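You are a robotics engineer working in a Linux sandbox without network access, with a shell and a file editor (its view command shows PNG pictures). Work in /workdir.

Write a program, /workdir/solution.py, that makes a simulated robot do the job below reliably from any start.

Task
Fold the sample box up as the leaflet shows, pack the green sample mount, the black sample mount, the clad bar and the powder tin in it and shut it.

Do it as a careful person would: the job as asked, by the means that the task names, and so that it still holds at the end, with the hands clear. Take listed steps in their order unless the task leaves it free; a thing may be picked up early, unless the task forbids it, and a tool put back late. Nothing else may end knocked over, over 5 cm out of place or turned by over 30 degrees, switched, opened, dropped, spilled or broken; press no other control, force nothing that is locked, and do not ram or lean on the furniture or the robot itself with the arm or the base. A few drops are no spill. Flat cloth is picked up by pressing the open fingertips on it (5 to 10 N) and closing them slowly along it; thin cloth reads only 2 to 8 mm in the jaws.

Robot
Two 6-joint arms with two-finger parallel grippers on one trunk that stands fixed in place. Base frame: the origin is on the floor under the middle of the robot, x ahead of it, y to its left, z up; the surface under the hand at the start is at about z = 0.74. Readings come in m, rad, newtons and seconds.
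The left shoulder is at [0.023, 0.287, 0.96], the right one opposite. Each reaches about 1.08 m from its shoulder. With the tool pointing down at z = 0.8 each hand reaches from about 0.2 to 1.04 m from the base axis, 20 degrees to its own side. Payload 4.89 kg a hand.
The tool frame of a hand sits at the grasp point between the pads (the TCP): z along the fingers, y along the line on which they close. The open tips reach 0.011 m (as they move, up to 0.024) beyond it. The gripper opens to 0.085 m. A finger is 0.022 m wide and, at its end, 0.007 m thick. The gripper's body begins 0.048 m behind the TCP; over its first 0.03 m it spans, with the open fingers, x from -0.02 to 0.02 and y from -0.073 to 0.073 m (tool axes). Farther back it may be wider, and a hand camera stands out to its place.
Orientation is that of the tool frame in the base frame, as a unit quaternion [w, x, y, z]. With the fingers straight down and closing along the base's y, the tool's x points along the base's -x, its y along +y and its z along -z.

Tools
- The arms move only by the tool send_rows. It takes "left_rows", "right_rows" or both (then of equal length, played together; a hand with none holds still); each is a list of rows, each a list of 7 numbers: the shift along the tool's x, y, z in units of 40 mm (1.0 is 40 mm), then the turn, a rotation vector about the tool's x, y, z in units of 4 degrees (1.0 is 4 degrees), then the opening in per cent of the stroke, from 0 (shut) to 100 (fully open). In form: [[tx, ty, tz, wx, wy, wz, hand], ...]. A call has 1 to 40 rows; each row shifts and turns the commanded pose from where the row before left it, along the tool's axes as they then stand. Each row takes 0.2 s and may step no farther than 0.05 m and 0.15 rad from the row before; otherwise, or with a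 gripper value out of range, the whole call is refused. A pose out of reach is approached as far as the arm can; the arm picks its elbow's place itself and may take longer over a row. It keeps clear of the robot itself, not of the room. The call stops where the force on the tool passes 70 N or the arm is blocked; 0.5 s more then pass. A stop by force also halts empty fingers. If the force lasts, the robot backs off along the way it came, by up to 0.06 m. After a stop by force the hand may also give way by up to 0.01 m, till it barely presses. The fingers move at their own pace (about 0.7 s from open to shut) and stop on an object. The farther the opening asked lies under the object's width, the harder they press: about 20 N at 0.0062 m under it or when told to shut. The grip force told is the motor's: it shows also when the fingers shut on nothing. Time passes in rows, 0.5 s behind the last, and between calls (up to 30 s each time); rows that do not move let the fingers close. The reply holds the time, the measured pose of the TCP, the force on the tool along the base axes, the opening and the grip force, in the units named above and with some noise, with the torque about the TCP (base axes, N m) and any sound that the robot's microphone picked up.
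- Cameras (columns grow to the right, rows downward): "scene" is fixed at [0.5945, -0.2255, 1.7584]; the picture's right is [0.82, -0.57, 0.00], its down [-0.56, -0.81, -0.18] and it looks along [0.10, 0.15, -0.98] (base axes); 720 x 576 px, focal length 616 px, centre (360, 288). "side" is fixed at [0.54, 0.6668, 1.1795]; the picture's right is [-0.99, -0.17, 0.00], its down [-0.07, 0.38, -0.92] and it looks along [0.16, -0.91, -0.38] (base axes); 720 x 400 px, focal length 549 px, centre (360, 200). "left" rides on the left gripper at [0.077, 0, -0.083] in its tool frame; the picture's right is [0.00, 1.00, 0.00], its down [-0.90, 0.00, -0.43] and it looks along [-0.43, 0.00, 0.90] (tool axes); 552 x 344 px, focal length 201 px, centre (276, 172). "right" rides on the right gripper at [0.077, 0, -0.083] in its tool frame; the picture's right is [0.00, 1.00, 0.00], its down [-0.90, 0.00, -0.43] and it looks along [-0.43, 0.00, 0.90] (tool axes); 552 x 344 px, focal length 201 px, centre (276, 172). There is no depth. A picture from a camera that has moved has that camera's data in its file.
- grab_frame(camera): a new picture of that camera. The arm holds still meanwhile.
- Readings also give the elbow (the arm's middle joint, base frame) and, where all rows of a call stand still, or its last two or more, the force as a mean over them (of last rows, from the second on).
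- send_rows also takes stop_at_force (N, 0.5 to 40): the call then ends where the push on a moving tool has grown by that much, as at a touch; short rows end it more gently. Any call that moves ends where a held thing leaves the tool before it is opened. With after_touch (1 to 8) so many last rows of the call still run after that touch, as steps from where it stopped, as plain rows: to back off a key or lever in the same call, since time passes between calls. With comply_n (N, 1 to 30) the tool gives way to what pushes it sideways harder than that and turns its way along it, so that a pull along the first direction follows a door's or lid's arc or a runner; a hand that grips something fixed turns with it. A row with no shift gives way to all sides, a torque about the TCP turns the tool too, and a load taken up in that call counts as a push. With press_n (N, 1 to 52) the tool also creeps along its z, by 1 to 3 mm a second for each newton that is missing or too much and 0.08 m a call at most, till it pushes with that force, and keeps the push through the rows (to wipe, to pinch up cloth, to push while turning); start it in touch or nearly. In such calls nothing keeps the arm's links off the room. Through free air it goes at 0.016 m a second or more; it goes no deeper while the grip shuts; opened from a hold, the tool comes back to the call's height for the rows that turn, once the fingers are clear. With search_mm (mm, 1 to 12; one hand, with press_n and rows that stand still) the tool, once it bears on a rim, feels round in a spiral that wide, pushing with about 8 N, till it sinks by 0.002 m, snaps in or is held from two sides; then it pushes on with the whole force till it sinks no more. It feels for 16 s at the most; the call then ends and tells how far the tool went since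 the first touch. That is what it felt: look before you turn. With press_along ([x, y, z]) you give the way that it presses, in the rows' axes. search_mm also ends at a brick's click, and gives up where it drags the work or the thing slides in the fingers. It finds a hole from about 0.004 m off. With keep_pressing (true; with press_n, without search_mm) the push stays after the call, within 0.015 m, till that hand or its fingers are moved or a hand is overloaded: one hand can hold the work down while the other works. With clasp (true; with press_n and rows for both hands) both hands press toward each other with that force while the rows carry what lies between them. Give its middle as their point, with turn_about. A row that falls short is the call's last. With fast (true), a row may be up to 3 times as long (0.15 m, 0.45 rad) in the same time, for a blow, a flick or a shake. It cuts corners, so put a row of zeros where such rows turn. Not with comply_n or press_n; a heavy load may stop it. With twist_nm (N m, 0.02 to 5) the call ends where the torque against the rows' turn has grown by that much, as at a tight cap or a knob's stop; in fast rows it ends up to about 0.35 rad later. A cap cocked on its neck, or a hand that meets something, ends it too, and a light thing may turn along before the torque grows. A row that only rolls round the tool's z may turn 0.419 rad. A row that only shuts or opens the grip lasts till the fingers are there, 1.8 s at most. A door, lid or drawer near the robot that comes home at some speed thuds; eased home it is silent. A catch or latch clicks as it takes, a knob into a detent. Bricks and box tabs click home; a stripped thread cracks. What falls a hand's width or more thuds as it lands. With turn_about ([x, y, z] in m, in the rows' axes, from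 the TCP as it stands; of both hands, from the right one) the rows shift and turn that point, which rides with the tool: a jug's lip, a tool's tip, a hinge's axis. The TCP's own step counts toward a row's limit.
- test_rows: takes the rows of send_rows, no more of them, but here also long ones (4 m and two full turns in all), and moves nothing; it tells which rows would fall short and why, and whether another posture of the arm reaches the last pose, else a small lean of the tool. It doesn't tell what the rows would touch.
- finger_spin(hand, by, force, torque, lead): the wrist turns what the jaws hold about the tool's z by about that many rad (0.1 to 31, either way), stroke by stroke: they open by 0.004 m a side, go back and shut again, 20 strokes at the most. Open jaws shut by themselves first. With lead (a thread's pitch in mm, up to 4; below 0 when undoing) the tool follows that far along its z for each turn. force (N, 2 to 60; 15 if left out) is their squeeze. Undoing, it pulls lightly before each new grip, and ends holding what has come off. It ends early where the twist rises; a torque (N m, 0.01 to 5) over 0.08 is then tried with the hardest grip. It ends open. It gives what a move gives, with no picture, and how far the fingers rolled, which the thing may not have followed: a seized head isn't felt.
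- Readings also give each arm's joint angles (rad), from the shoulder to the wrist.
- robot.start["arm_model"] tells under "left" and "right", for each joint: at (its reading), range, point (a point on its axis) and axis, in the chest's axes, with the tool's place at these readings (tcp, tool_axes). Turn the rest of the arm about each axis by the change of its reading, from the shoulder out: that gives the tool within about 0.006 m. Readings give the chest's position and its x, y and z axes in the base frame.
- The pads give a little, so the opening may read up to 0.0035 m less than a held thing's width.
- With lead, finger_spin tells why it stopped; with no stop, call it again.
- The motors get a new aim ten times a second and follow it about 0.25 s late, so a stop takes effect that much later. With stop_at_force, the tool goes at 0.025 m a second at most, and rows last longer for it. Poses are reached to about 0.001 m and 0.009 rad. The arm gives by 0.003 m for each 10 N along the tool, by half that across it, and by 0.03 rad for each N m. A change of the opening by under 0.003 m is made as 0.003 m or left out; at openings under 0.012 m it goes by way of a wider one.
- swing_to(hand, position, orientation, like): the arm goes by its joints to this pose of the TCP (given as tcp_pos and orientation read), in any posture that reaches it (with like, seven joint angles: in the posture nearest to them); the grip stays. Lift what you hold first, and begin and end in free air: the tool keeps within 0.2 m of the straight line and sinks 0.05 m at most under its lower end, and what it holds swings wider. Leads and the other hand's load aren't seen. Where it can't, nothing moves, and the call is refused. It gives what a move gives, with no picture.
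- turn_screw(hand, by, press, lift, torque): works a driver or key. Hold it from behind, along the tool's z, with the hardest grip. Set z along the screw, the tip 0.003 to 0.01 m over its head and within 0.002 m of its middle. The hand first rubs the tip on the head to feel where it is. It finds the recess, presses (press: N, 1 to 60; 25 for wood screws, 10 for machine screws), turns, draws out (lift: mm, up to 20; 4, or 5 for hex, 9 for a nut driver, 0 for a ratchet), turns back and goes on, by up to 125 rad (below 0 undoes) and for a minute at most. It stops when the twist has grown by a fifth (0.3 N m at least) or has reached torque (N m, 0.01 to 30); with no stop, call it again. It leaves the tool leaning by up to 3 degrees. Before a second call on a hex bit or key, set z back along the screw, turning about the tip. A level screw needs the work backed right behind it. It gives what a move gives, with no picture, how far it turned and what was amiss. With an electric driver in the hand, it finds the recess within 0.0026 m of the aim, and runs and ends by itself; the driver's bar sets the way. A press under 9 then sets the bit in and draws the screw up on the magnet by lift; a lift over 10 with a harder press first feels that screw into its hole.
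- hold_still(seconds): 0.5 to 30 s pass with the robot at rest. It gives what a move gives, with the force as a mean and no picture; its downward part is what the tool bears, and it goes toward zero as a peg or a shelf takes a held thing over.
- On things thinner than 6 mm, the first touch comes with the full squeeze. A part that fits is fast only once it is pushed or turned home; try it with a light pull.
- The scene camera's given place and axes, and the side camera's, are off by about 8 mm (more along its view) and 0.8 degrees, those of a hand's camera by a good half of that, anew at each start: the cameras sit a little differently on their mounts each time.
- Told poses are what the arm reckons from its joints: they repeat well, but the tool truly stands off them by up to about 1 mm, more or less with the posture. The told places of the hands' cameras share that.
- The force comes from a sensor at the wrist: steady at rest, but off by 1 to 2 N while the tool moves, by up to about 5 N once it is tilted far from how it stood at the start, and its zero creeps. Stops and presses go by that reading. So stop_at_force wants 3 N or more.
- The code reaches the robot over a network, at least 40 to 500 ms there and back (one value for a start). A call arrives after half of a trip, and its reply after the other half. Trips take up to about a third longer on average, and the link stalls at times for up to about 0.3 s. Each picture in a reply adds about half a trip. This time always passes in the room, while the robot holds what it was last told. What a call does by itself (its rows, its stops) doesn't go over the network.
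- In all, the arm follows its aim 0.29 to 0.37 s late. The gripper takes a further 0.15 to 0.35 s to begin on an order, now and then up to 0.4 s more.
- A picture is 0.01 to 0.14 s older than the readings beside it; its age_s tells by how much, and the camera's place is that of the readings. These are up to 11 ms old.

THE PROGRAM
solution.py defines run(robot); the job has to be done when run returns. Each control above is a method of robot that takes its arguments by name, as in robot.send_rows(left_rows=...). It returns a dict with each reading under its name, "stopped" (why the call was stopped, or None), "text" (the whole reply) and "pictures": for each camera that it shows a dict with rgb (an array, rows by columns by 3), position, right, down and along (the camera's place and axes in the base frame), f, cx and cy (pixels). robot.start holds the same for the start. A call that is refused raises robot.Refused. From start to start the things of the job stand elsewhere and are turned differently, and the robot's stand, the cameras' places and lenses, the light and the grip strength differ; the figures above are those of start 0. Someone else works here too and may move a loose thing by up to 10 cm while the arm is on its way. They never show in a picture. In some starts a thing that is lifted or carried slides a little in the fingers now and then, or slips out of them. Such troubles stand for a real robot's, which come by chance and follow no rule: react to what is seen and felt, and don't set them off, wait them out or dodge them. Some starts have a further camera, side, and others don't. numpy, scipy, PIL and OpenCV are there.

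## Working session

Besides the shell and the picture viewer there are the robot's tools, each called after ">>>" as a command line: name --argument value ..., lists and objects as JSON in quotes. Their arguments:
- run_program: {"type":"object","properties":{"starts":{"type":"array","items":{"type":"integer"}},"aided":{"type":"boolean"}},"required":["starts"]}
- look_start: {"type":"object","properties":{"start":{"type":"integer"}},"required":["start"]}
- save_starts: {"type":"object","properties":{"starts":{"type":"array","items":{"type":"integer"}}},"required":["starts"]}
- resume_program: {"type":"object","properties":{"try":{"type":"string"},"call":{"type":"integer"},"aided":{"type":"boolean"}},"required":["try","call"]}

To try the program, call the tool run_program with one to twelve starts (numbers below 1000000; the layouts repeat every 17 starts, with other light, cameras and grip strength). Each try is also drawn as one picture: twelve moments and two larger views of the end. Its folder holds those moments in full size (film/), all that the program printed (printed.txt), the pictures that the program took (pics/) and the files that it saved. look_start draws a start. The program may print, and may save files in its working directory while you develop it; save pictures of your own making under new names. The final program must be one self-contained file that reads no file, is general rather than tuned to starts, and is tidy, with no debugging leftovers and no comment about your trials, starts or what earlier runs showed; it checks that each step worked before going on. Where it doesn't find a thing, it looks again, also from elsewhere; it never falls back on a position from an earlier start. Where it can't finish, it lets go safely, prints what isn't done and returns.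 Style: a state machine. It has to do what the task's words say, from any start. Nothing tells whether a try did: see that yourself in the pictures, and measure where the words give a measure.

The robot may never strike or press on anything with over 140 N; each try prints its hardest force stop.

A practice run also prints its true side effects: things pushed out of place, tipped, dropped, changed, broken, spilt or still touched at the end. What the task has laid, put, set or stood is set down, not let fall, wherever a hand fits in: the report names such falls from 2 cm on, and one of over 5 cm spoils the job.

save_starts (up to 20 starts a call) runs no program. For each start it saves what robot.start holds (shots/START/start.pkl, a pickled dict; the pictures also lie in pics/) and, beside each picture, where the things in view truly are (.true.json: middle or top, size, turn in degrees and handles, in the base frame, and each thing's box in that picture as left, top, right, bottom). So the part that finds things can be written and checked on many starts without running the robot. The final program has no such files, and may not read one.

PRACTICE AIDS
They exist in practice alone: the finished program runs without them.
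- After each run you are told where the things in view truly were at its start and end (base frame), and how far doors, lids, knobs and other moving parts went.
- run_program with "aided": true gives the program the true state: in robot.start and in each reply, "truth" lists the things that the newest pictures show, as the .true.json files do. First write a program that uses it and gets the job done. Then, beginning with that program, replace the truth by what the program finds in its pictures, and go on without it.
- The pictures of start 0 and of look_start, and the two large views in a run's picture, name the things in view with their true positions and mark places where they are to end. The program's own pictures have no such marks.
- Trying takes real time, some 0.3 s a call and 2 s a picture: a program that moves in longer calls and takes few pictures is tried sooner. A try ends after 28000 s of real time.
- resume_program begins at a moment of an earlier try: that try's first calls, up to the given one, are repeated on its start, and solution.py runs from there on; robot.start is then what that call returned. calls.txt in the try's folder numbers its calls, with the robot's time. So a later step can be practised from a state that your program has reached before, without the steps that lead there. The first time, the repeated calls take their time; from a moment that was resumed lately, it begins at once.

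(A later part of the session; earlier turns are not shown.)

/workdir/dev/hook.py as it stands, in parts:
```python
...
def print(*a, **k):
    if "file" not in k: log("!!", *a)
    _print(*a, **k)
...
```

>>> run_program --starts '[40,41,44,45,46,50]'

```text
start 40: the program ran to its end; ended at 945 s after 395 calls; force stops 0; side effects: none; picture: runs/047_start40/film.png
truly, at the start (base frame, m): sample box middle [0.663, -0.213, 0.741], turned -69.0 degrees; green sample mount middle [0.594, 0.042, 0.75], turned 85.0 degrees; sample box inside top [0.664, -0.212, 0.743], turned -69.0 degrees; black sample mount middle [0.682, 0.036, 0.75], turned -111.0 degrees; clad bar middle [0.732, -0.417, 0.749], turned 112.0 degrees; powder tin middle [0.63, -0.445, 0.752], turned 78.0 degrees; sample box right front ear middle [0.613, -0.352, 0.741], turned to 0.0 degrees (shut 90.0, open 0.0); sample box right side middle [0.703, -0.316, 0.741], turned to 0.0 degrees (shut 90.0, open 0.0); sample box inner wall middle [0.531, -0.265, 0.741], turned to 0.0 degrees (shut 90.0, open 0.0); outer cone middle [0.73, 0.265, 0.876], turned -90.0 degrees; sample box wall top middle [0.552, -0.256, 0.741], turned to -0.0 degrees (shut 90.0, open 0.0); sample box front wall middle [0.573, -0.248, 0.741], turned to -0.0 degrees (shut 90.0, open 0.0); union nut middle [0.73, 0.265, 0.839], turned -90.0 degrees; sample box left side middle [0.622, -0.109, 0.741], turned to 0.0 degrees (shut 90.0, open 0.0); sample box left front ear middle [0.532, -0.145, 0.741], turned to 0.0 degrees (shut 90.0, open 0.0); sample box left back ear middle [0.711, -0.075, 0.741], turned to 0.0 degrees (shut 90.0, open 0.0)
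truly, at the end (base frame, m): sample box middle [0.588, -0.151, 0.741], turned -87.0 degrees; green sample mount middle [0.56, -0.117, 0.753], turned 88.0 degrees; sample box inside top [0.589, -0.151, 0.743], turned -87.0 degrees; black sample mount middle [0.614, -0.114, 0.753], turned -107.0 degrees; clad bar middle [0.621, -0.183, 0.752], turned 93.0 degrees; powder tin middle [0.567, -0.184, 0.755], turned 81.0 degrees; sample box right front ear middle [0.518, -0.223, 0.761], turned to 89.5 degrees (shut 90.0, open 0.0); sample box wall top middle [0.514, -0.155, 0.78], turned to 91.2 degrees (shut 90.0, open 0.0); sample box front wall middle [0.511, -0.156, 0.761], turned to 89.2 degrees (shut 90.0, open 0.0); sample box inner wall middle [0.518, -0.155, 0.761], turned to 87.7 degrees (shut 90.0, open 0.0); sample box lid flap middle [0.523, -0.155, 0.758], turned to 94.7 degrees (shut 90.0, open 0.0); sample box right side middle [0.593, -0.243, 0.761], turned to 89.3 degrees (shut 90.0, open 0.0); sample box right lid wing middle [0.596, -0.238, 0.762], turned to 87.1 degrees (shut 90.0, open 0.0); sample box left front ear middle [0.51, -0.088, 0.761], turned to 89.5 degrees (shut 90.0, open 0.0); sample box lid middle [0.592, -0.151, 0.777], turned to 92.1 degrees (shut 90.0, open 0.0); outer cone middle [0.73, 0.265, 0.876], turned -90.0 degrees
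truly, parts that move: sample box right front ear turns from 90 (shut) to 0 (open) degrees: 0 at the start, -39.8 to 155.5 on the way, 89.5 at the end; sample box right side turns from 90 (shut) to 0 (open) degrees: 0 at the start, 0 to 149.2 on the way, 89.3 at the end; sample box inner wall turns from 90 (shut) to 0 (open) degrees: 0 at the start, -0.1 to 109.4 on the way, 87.7 at the end; sample box wall top turns from 90 (shut) to 0 (open) degrees: -0 at the start, -0.4 to 98.5 on the way, 91.2 at the end; sample box front wall turns from 90 (shut) to 0 (open) degrees: -0 at the start, -0.1 to 90.7 on the way, 89.2 at the end; sample box left side turns from 90 (shut) to 0 (open) degrees: 0 at the start, -0.1 to 149.8 on the way, 89.5 at the end; sample box left front ear turns from 90 (shut) to 0 (open) degrees: 0 at the start, -42.4 to 155.8 on the way, 89.5 at the end; sample box left back ear turns from 90 (shut) to 0 (open) degrees: 0 at the start, -42.4 to 157 on the way, 91.4 at the end
The box is folded, packed and shut.

start 41: the program ran to its end; ended at 826 s after 416 calls; force stops 0; side effects: none; picture: runs/047_start41/film.png
truly, at the start (base frame, m): sample box middle [0.62, -0.109, 0.741], turned -117.0 degrees; green sample mount middle [0.599, 0.182, 0.75], turned -162.0 degrees; sample box inside top [0.621, -0.11, 0.743], turned -117.0 degrees; black sample mount middle [0.584, 0.111, 0.75], turned -168.0 degrees; clad bar middle [0.467, -0.339, 0.749], turned 64.0 degrees; powder tin middle [0.492, -0.478, 0.752], turned -54.0 degrees; outer cone middle [0.63, 0.315, 0.876], turned -90.0 degrees; union nut middle [0.63, 0.315, 0.839], turned -90.0 degrees; scrap tray middle [0.71, 0.16, 0.752], turned -90.0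 degrees; sample box left front ear middle [0.584, 0.034, 0.741], turned to 0.0 degrees (shut 90.0, open 0.0); sample box right side middle [0.568, -0.208, 0.741], turned to 0.0 degrees (shut 90.0, open 0.0); sample box right front ear middle [0.482, -0.163, 0.741], turned to 0.0 degrees (shut 90.0, open 0.0); sample box left side middle [0.671, -0.01, 0.741], turned to 0.0 degrees (shut 90.0, open 0.0); sample box right back ear middle [0.653, -0.251, 0.741], turned to 0.0 degrees (shut 90.0, open 0.0); sample box inner wall middle [0.494, -0.044, 0.741], turned to 0.0 degrees (shut 90.0, open 0.0); sample box wall top middle [0.514, -0.054, 0.741], turned to 0.0 degrees (shut 90.0, open 0.0)
truly, at the end (base frame, m): sample box middle [0.506, -0.143, 0.741], turned -88.0 degrees; green sample mount middle [0.478, -0.111, 0.753], turned -160.0 degrees; sample box inside top [0.508, -0.142, 0.743], turned -88.0 degrees; black sample mount middle [0.533, -0.108, 0.753], turned -165.0 degrees; clad bar middle [0.54, -0.175, 0.752], turned 93.0 degrees; powder tin middle [0.485, -0.176, 0.755], turned -52.0 degrees; sample box right front ear middle [0.436, -0.213, 0.761], turned to 89.5 degrees (shut 90.0, open 0.0); sample box wall top middle [0.433, -0.146, 0.781], turned to 89.0 degrees (shut 90.0, open 0.0); sample box right side middle [0.51, -0.234, 0.761], turned to 89.5 degrees (shut 90.0, open 0.0); outer cone middle [0.63, 0.315, 0.876], turned -90.0 degrees; sample box right lid wing middle [0.512, -0.23, 0.762], turned to 87.1 degrees (shut 90.0, open 0.0); sample box front wall middle [0.429, -0.146, 0.761], turned to 89.2 degrees (shut 90.0, open 0.0); sample box inner wall middle [0.436, -0.145, 0.761], turned to 89.9 degrees (shut 90.0, open 0.0);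 sample box lid flap middle [0.441, -0.145, 0.758], turned to 94.1 degrees (shut 90.0, open 0.0); union nut middle [0.63, 0.315, 0.839], turned -90.0 degrees; sample box lid middle [0.511, -0.142, 0.777], turned to 92.0 degrees (shut 90.0, open 0.0)
truly, parts that move: sample box left front ear turns from 90 (shut) to 0 (open) degrees: 0 at the start, -37.7 to 157.4 on the way, 89.5 at the end; sample box right side turns from 90 (shut) to 0 (open) degrees: 0 at the start, -0.1 to 150.1 on the way, 89.5 at the end; sample box right front ear turns from 90 (shut) to 0 (open) degrees: 0 at the start, -43.4 to 155 on the way, 89.5 at the end; sample box left side turns from 90 (shut) to 0 (open) degrees: 0 at the start, -0.1 to 148.7 on the way, 89.3 at the end; sample box right back ear turns from 90 (shut) to 0 (open) degrees: 0 at the start, -43.3 to 157.3 on the way, 91.8 at the end; sample box inner wall turns from 90 (shut) to 0 (open) degrees: 0 at the start, 0 to 108.5 on the way, 89.9 at the end; sample box wall top turns from 90 (shut) to 0 (open) degrees: 0 at the start, -0.4 to 98.3 on the way, 89 at the end; sample box back wall turns from 90 (shut) to 0 (open) degrees: -0 at the start, -0.4 to 90.7 on the way, 90.7 at the end
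The box is folded, packed and shut.

start 44: the program ran to its end; ended at 922 s after 436 calls; force stops 0; side effects: none; picture: runs/047_start44/film.png
truly, at the start (base frame, m): sample box middle [0.613, -0.225, 0.742], turned -64.0 degrees; green sample mount middle [0.466, -0.064, 0.75], turned 173.0 degrees; sample box inside top [0.615, -0.225, 0.743], turned -64.0 degrees; black sample mount middle [0.576, -0.031, 0.75], turned -170.0 degrees; clad bar middle [0.467, -0.442, 0.749], turned 25.0 degrees; powder tin middle [0.61, -0.454, 0.752], turned 139.0 degrees; outer cone middle [0.63, 0.215, 0.876], turned -90.0 degrees; union nut middle [0.63, 0.215, 0.839], turned -90.0 degrees; scrap tray middle [0.71, 0.06, 0.752], turned -90.0 degrees; sample box left back ear middle [0.65, -0.084, 0.742], turned to 0.0 degrees (shut 90.0, open 0.0); sample box left lid wing middle [0.739, -0.051, 0.741], turned to 0.0 degrees (shut 90.0, open 0.0); sample box left side middle [0.564, -0.126, 0.742], turned to -0.0 degrees (shut 90.0, open 0.0); sample box right front ear middle [0.574, -0.368, 0.742], turned to -0.0 degrees (shut 90.0, open 0.0); sample box lid middle [0.781, -0.143, 0.741], turned to 0.1 degrees (shut 90.0, open 0.0); sample box back wall middle [0.7, -0.183, 0.742], turned to -0.1 degrees (shut 90.0, open 0.0); head leaflet middle [0.919, 0.215, 0.873], turned -90.0 degrees
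truly, at the end (base frame, m): sample box middle [0.52, -0.177, 0.741], turned -89.0 degrees; green sample mount middle [0.493, -0.143, 0.753], turned 173.0 degrees; sample box inside top [0.522, -0.177, 0.743], turned -89.0 degrees; black sample mount middle [0.548, -0.142, 0.753], turned -169.0 degrees; clad bar middle [0.552, -0.214, 0.752], turned 90.0 degrees; powder tin middle [0.496, -0.21, 0.755], turned 140.0 degrees; sample box right front ear middle [0.447, -0.245, 0.761], turned to 89.5 degrees (shut 90.0, open 0.0); sample box wall top middle [0.446, -0.178, 0.78], turned to 89.9 degrees (shut 90.0, open 0.0); sample box front wall middle [0.443, -0.178, 0.761], turned to 89.2 degrees (shut 90.0, open 0.0); sample box inner wall middle [0.45, -0.178, 0.761], turned to 89.1 degrees (shut 90.0, open 0.0); sample box right side middle [0.521, -0.268, 0.761], turned to 89.6 degrees (shut 90.0, open 0.0); sample box right lid wing middle [0.524, -0.265, 0.762], turned to 87.1 degrees (shut 90.0, open 0.0); sample box lid flap middle [0.455, -0.178, 0.758], turned to 94.8 degrees (shut 90.0, open 0.0); sample box lid middle [0.524, -0.177, 0.777], turned to 92.1 degrees (shut 90.0, open 0.0); sample box left front ear middle [0.446, -0.11, 0.761], turned to 89.5 degrees (shut 90.0, open 0.0); burnt lens middle [0.6, 0.355, 0.748], turned -90.0 degrees
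truly, parts that move: sample box left back ear turns from 90 (shut) to 0 (open) degrees: 0 at the start, -40.6 to 154.4 on the way, 90.1 at the end; sample box left lid wing turns from 90 (shut) to 0 (open) degrees: 0 at the start, 0 to 111.1 on the way, 87.1 at the end; sample box left side turns from 90 (shut) to 0 (open) degrees: -0 at the start, -0.1 to 149.4 on the way, 89.6 at the end; sample box right front ear turns from 90 (shut) to 0 (open) degrees: -0 at the start, -46.4 to 154.1 on the way, 89.5 at the end; sample box lid turns from 90 (shut) to 0 (open) degrees: 0.1 at the start, -1.8 to 92.1 on the way, 92.1 at the end; sample box back wall turns from 90 (shut) to 0 (open) degrees: -0.1 at the start, -0.3 to 45.4 on the way, 45.1 at the end; sample box inner wall turns from 90 (shut) to 0 (open) degrees: 0 at the start, -0.7 to 109.1 on the way, 89.1 at the end; sample box wall top turns from 90 (shut) to 0 (open) degrees: 0 at the start, -0.3 to 98.3 on the way, 89.9 at the end
park black sample mount: the black sample mount is not between the fingers
The box is folded, packed and shut.

start 45: the program ran to its end; ended at 1060 s after 501 calls; force stops 0; side effects: none; picture: runs/047_start45/film.png
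truly, at the start (base frame, m): sample box middle [0.579, -0.287, 0.742], turned -104.0 degrees; green sample mount middle [0.566, -0.004, 0.75], turned 153.0 degrees; sample box inside top [0.58, -0.288, 0.743], turned -104.0 degrees; black sample mount middle [0.468, -0.082, 0.75], turned -112.0 degrees; clad bar middle [0.634, -0.481, 0.749], turned -104.0 degrees; powder tin middle [0.769, -0.435, 0.755], turned -49.0 degrees; outer cone middle [0.63, 0.215, 0.876], turned -90.0 degrees; union nut middle [0.63, 0.215, 0.839], turned -90.0 degrees; sample box left front ear middle [0.512, -0.156, 0.742], turned to -0.0 degrees (shut 90.0, open 0.0); scrap tray middle [0.71, 0.06, 0.752], turned -90.0 degrees; sample box left side middle [0.606, -0.18, 0.742], turned to -0.0 degrees (shut 90.0, open 0.0); sample box right front ear middle [0.457, -0.37, 0.741], turned to 0.0 degrees (shut 90.0, open 0.0); sample box right side middle [0.551, -0.395, 0.741], turned to 0.0 degrees (shut 90.0, open 0.0); sample box left back ear middle [0.699, -0.204, 0.742], turned to 0.0 degrees (shut 90.0, open 0.0); sample box right back ear middle [0.643, -0.418, 0.742], turned to 0.0 degrees (shut 90.0, open 0.0); sample box front wall middle [0.485, -0.263, 0.742], turned to 0.0 degrees (shut 90.0, open 0.0)
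truly, at the end (base frame, m): sample box middle [0.507, -0.172, 0.741], turned -87.0 degrees; green sample mount middle [0.479, -0.142, 0.753], turned 130.0 degrees; sample box inside top [0.509, -0.172, 0.743], turned -87.0 degrees; black sample mount middle [0.534, -0.139, 0.753], turned -109.0 degrees; clad bar middle [0.541, -0.203, 0.752], turned -86.0 degrees; powder tin middle [0.484, -0.209, 0.755], turned -47.0 degrees; sample box right front ear middle [0.438, -0.244, 0.761], turned to 89.5 degrees (shut 90.0, open 0.0); sample box wall top middle [0.434, -0.177, 0.78], turned to 91.6 degrees (shut 90.0, open 0.0); sample box front wall middle [0.43, -0.177, 0.761], turned to 89.2 degrees (shut 90.0, open 0.0); sample box inner wall middle [0.437, -0.177, 0.761], turned to 87.3 degrees (shut 90.0, open 0.0); sample box right side middle [0.513, -0.264, 0.761], turned to 89.5 degrees (shut 90.0, open 0.0); sample box right lid wing middle [0.515, -0.26, 0.762], turned to 87.1 degrees (shut 90.0, open 0.0); sample box lid flap middle [0.443, -0.176, 0.758], turned to 95.0 degrees (shut 90.0, open 0.0); sample box lid middle [0.512, -0.172, 0.777], turned to 92.1 degrees (shut 90.0, open 0.0); sample box left front ear middle [0.43, -0.109, 0.761], turned to 89.5 degrees (shut 90.0, open 0.0); burnt lens middle [0.6, 0.355, 0.748], turned -90.0 degrees
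truly, parts that move: sample box left front ear turns from 90 (shut) to 0 (open) degrees: -0 at the start, -39.6 to 153.1 on the way, 89.5 at the end; sample box left side turns from 90 (shut) to 0 (open) degrees: -0 at the start, -0.2 to 149.2 on the way, 89.3 at the end; sample box right front ear turns from 90 (shut) to 0 (open) degrees: 0 at the start, -42.7 to 154.6 on the way, 89.5 at the end; sample box right side turns from 90 (shut) to 0 (open) degrees: 0 at the start, -0.1 to 149.9 on the way, 89.5 at the end; sample box left back ear turns from 90 (shut) to 0 (open) degrees: 0 at the start, -39.6 to 153.3 on the way, 90 at the end; sample box right back ear turns from 90 (shut) to 0 (open) degrees: 0 at the start, -42.7 to 154.1 on the way, 90.1 at the end; sample box front wall turns from 90 (shut) to 0 (open) degrees: 0 at the start, 0 to 90.7 on the way, 89.2 at the end; sample box inner wall turns from 90 (shut) to 0 (open) degrees: 0 at the start, -0.3 to 109.1 on the way, 87.3 at the end
park green sample mount: the green sample mount is not between the fingers
pack green sample mount: the green sample mount slipped out of the fingers
The box is folded, packed and shut.

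start 46: the program ran to its end; ended at 937 s after 402 calls; force stops 0; side effects: none; picture: runs/047_start46/film.png
truly, at the start (base frame, m): sample box middle [0.562, -0.19, 0.741], turned -65.0 degrees; green sample mount middle [0.535, 0.058, 0.75], turned -35.0 degrees; sample box inside top [0.563, -0.189, 0.743], turned -65.0 degrees; black sample mount middle [0.605, 0.087, 0.75], turned -111.0 degrees; clad bar middle [0.659, -0.488, 0.749], turned -155.0 degrees; powder tin middle [0.581, -0.407, 0.752], turned 88.0 degrees; outer cone middle [0.63, 0.265, 0.876], turned -90.0 degrees; sample box right front ear middle [0.521, -0.332, 0.741], turned to 0.0 degrees (shut 90.0, open 0.0); sample box inner wall middle [0.434, -0.25, 0.741], turned to 0.0 degrees (shut 90.0, open 0.0); union nut middle [0.63, 0.265, 0.839], turned -90.0 degrees; sample box wall top middle [0.454, -0.241, 0.741], turned to -0.0 degrees (shut 90.0, open 0.0); sample box front wall middle [0.475, -0.231, 0.741], turned to -0.0 degrees (shut 90.0, open 0.0); sample box left back ear middle [0.601, -0.049, 0.741], turned to 0.0 degrees (shut 90.0, open 0.0); scrap tray middle [0.71, 0.11, 0.752], turned -90.0 degrees; sample box right side middle [0.609, -0.29, 0.741], turned to 0.0 degrees (shut 90.0, open 0.0); sample box left lid wing middle [0.69, -0.017, 0.741], turned to 0.0 degrees (shut 90.0, open 0.0)
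truly, at the end (base frame, m): sample box middle [0.51, -0.149, 0.741], turned -86.0 degrees; green sample mount middle [0.482, -0.117, 0.753], turned -31.0 degrees; sample box inside top [0.512, -0.149, 0.743], turned -86.0 degrees; black sample mount middle [0.536, -0.113, 0.753], turned -106.0 degrees; clad bar middle [0.544, -0.183, 0.752], turned -85.0 degrees; powder tin middle [0.488, -0.184, 0.755], turned 92.0 degrees; sample box right front ear middle [0.442, -0.222, 0.761], turned to 89.5 degrees (shut 90.0, open 0.0); sample box wall top middle [0.436, -0.155, 0.78], turned to 89.2 degrees (shut 90.0, open 0.0); sample box right side middle [0.517, -0.241, 0.761], turned to 89.3 degrees (shut 90.0, open 0.0); sample box front wall middle [0.433, -0.155, 0.761], turned to 89.2 degrees (shut 90.0, open 0.0); sample box right lid wing middle [0.519, -0.236, 0.762], turned to 87.1 degrees (shut 90.0, open 0.0); sample box inner wall middle [0.44, -0.154, 0.761], turned to 89.8 degrees (shut 90.0, open 0.0); sample box lid flap middle [0.446, -0.154, 0.759], turned to 96.0 degrees (shut 90.0, open 0.0); outer cone middle [0.63, 0.265, 0.876], turned -90.0 degrees; union nut middle [0.63, 0.265, 0.839], turned -90.0 degrees; burnt lens middle [0.6, 0.405, 0.748], turned -90.0 degrees
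truly, parts that move: sample box right front ear turns from 90 (shut) to 0 (open) degrees: 0 at the start, -40.2 to 153.3 on the way, 89.5 at the end; sample box inner wall turns from 90 (shut) to 0 (open) degrees: 0 at the start, -0.5 to 109.3 on the way, 89.8 at the end; sample box wall top turns from 90 (shut) to 0 (open) degrees: -0 at the start, -0.4 to 98.3 on the way, 89.2 at the end; sample box front wall turns from 90 (shut) to 0 (open) degrees: -0 at the start, -0 to 90.7 on the way, 89.2 at the end; sample box left back ear turns from 90 (shut) to 0 (open) degrees: 0 at the start, -40 to 154.3 on the way, 90.1 at the end; sample box right side turns from 90 (shut) to 0 (open) degrees: 0 at the start, -0.1 to 149.3 on the way, 89.3 at the end; sample box left lid wing turns from 90 (shut) to 0 (open) degrees: 0 at the start, 0 to 112.5 on the way, 87.1 at the end; sample box left front ear turns from 90 (shut) to 0 (open) degrees: 0 at the start, -40.1 to 154.8 on the way, 89.5 at the end
The box is folded, packed and shut.

start 50: the program ran to its end; ended at 842 s after 401 calls; force stops 0; side effects: none; picture: runs/047_start50/film.png
truly, at the start (base frame, m): sample box middle [0.736, -0.145, 0.742], turned -63.0 degrees; green sample mount middle [0.562, 0.043, 0.75], turned -142.0 degrees; sample box inside top [0.737, -0.144, 0.743], turned -63.0 degrees; black sample mount middle [0.679, 0.062, 0.75], turned 71.0 degrees; clad bar middle [0.722, -0.374, 0.749], turned -3.0 degrees; powder tin middle [0.616, -0.359, 0.752], turned 1.0 degrees; outer cone middle [0.73, 0.315, 0.876], turned -90.0 degrees; union nut middle [0.73, 0.315, 0.839], turned -90.0 degrees; scrap tray middle [0.81, 0.16, 0.752], turned -90.0 degrees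; sample box right front ear middle [0.699, -0.288, 0.742], turned to -0.0 degrees (shut 90.0, open 0.0); sample box left back ear middle [0.771, -0.003, 0.742], turned to 0.0 degrees (shut 90.0, open 0.0); sample box left side middle [0.686, -0.046, 0.742], turned to -0.0 degrees (shut 90.0, open 0.0); sample box left lid wing middle [0.86, 0.031, 0.741], turned to 0.0 degrees (shut 90.0, open 0.0); sample box inner wall middle [0.609, -0.209, 0.742], turned to 0.0 degrees (shut 90.0, open 0.0); sample box left front ear middle [0.599, -0.09, 0.742], turned to -0.0 degrees (shut 90.0, open 0.0); sample box wall top middle [0.629, -0.199, 0.742], turned to 0.0 degrees (shut 90.0, open 0.0)
truly, at the end (base frame, m): sample box middle [0.592, -0.145, 0.741], turned -87.0 degrees; green sample mount middle [0.564, -0.113, 0.753], turned -139.0 degrees; sample box inside top [0.593, -0.145, 0.743], turned -87.0 degrees; black sample mount middle [0.619, -0.11, 0.753], turned 129.0 degrees; clad bar middle [0.624, -0.175, 0.752], turned -87.0 degrees; powder tin middle [0.569, -0.178, 0.755], turned 4.0 degrees; sample box right front ear middle [0.522, -0.216, 0.761], turned to 89.5 degrees (shut 90.0, open 0.0); sample box wall top middle [0.518, -0.148, 0.781], turned to 88.8 degrees (shut 90.0, open 0.0); sample box front wall middle [0.515, -0.148, 0.761], turned to 89.2 degrees (shut 90.0, open 0.0); sample box inner wall middle [0.522, -0.148, 0.761], turned to 90.1 degrees (shut 90.0, open 0.0); sample box lid flap middle [0.527, -0.148, 0.758], turned to 94.8 degrees (shut 90.0, open 0.0); sample box right side middle [0.596, -0.236, 0.761], turned to 89.5 degrees (shut 90.0, open 0.0); sample box right lid wing middle [0.599, -0.232, 0.762], turned to 87.1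 degrees (shut 90.0, open 0.0); sample box left front ear middle [0.515, -0.081, 0.761], turned to 89.5 degrees (shut 90.0, open 0.0); sample box lid middle [0.596, -0.144, 0.777], turned to 92.1 degrees (shut 90.0, open 0.0); outer cone middle [0.73, 0.315, 0.876], turned -90.0 degrees
truly, parts that move: sample box right front ear turns from 90 (shut) to 0 (open) degrees: -0 at the start, -43.1 to 152.4 on the way, 89.5 at the end; sample box left back ear turns from 90 (shut) to 0 (open) degrees: 0 at the start, -45.1 to 156.2 on the way, 90.9 at the end; sample box left side turns from 90 (shut) to 0 (open) degrees: -0 at the start, -0 to 150.6 on the way, 89.5 at the end; sample box left lid wing turns from 90 (shut) to 0 (open) degrees: 0 at the start, 0 to 112.4 on the way, 87.1 at the end; sample box inner wall turns from 90 (shut) to 0 (open) degrees: 0 at the start, -0.6 to 109.3 on the way, 90.1 at the end; sample box left front ear turns from 90 (shut) to 0 (open) degrees: -0 at the start, -45.2 to 155.6 on the way, 89.5 at the end; sample box wall top turns from 90 (shut) to 0 (open) degrees: 0 at the start, -0.5 to 98.5 on the way, 88.8 at the end; sample box right side turns from 90 (shut) to 0 (open) degrees: -0 at the start, -0.1 to 150 on the way, 89.5 at the end
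pack black sample mount: the black sample mount slipped out of the fingers
The box is folded, packed and shut.
```

View /workdir/runs/047_start44/film.png

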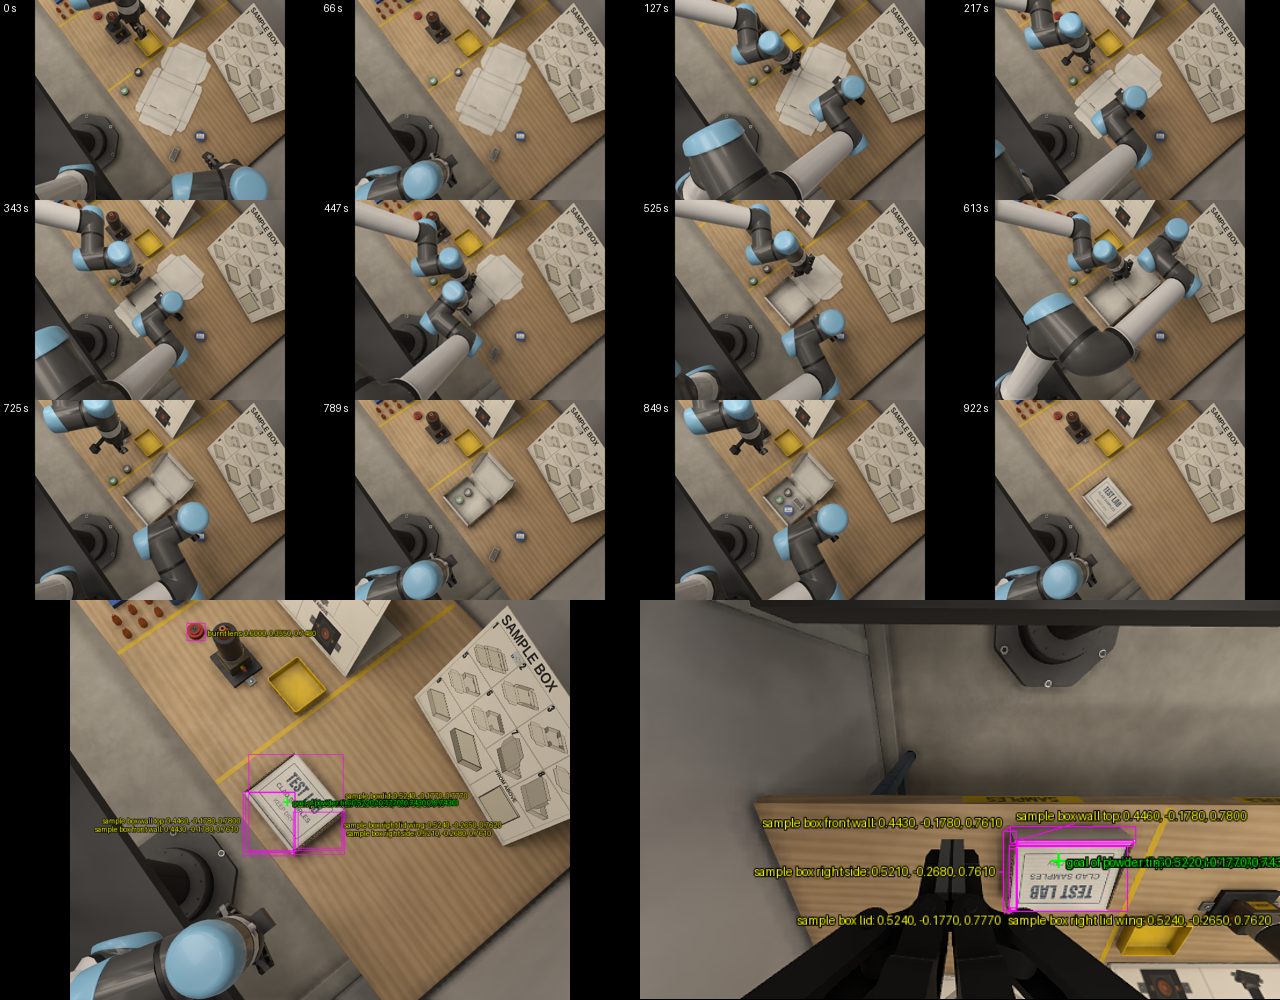

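```bash
cd /workdir; cp solution.py dev/final_v1.py; ls runs/047_start44 runs/047_start44/film; cat runs/047_start44/printed.txt; ls pics start0 start0/pics
```

```text
runs/047_start44:
calls.txt
film
film.png
pics
printed.txt
solution.py

runs/047_start44/film:
00_0s.png
01_66s.png
02_127s.png
03_217s.png
04_343s.png
05_447s.png
06_525s.png
07_613s.png
08_725s.png
09_789s.png
10_849s.png
11_922s.png
park black sample mount: the black sample mount is not between the fingers
The box is folded, packed and shut.
pics:
avg.npy
m.png
rect0.png
rect1.png

start0:
pics

start0/pics:
000_left.json
000_left.png
000_right.json
000_right.png
000_scene.json
000_scene.png
000_side.json
000_side.png
```

```bash
cd /workdir && python3 -c "
from PIL import Image
for f in ('rect0','rect1','m'): print(f,Image.open(f'pics/{f}.png').size)"
```

```text
rect0 (1725, 1425)
rect1 (1725, 1425)
m (1440, 1152)
```

View /workdir/pics/rect1.png

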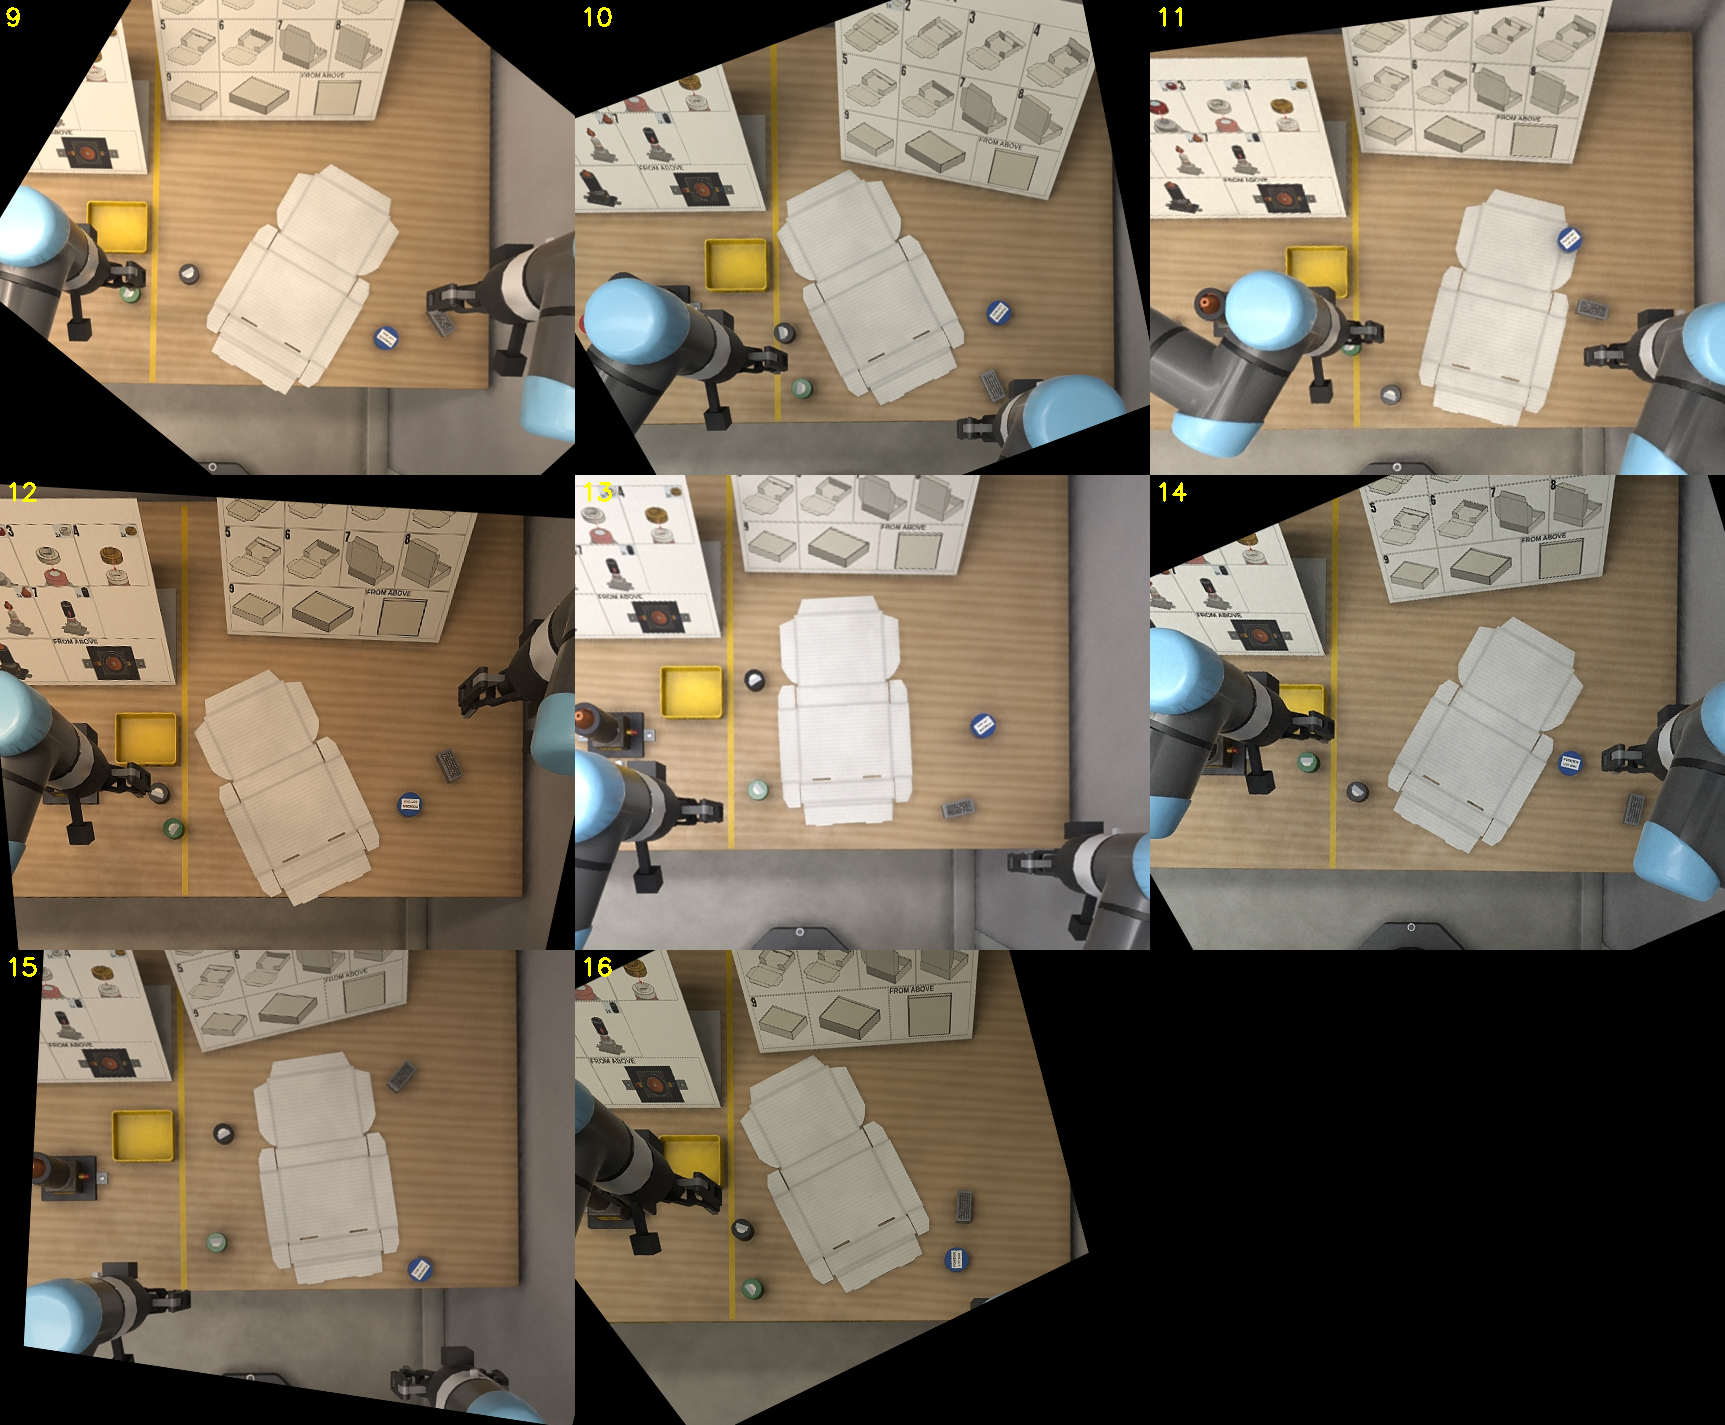

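```bash
cd /workdir && ls runs/047_start44/pics | head -20; python3 - <<'E'
import cv2,glob,numpy as np
fs=sorted(glob.glob('runs/047_start44/pics/*scene.png'))
ims=[cv2.imread(f).astype(np.float32) for f in fs]
m=np.median(ims,0).astype(np.uint8)
src=np.float32([[628,10],[720,150],[623,355],[497,140]])
src=np.float32([[629,8],[790,215],[624,355],[497,140]])
H=cv2.getPerspectiveTransform(src,np.float32([[0,0],[1100,0],[1100,900],[0,900]]))
cv2.imwrite('pics/leaf.png',cv2.warpPerspective(m,H,(1100,900),flags=cv2.INTER_CUBIC))
E
```

```text
000_left.json
000_left.png
000_right.json
000_right.png
000_scene.json
000_scene.png
000_side.json
000_side.png
002_scene.json
002_scene.png
005_right.json
005_right.png
007_right.json
007_right.png
011_left.json
011_left.png
014_left.json
014_left.png
017_scene.json
017_scene.png
```

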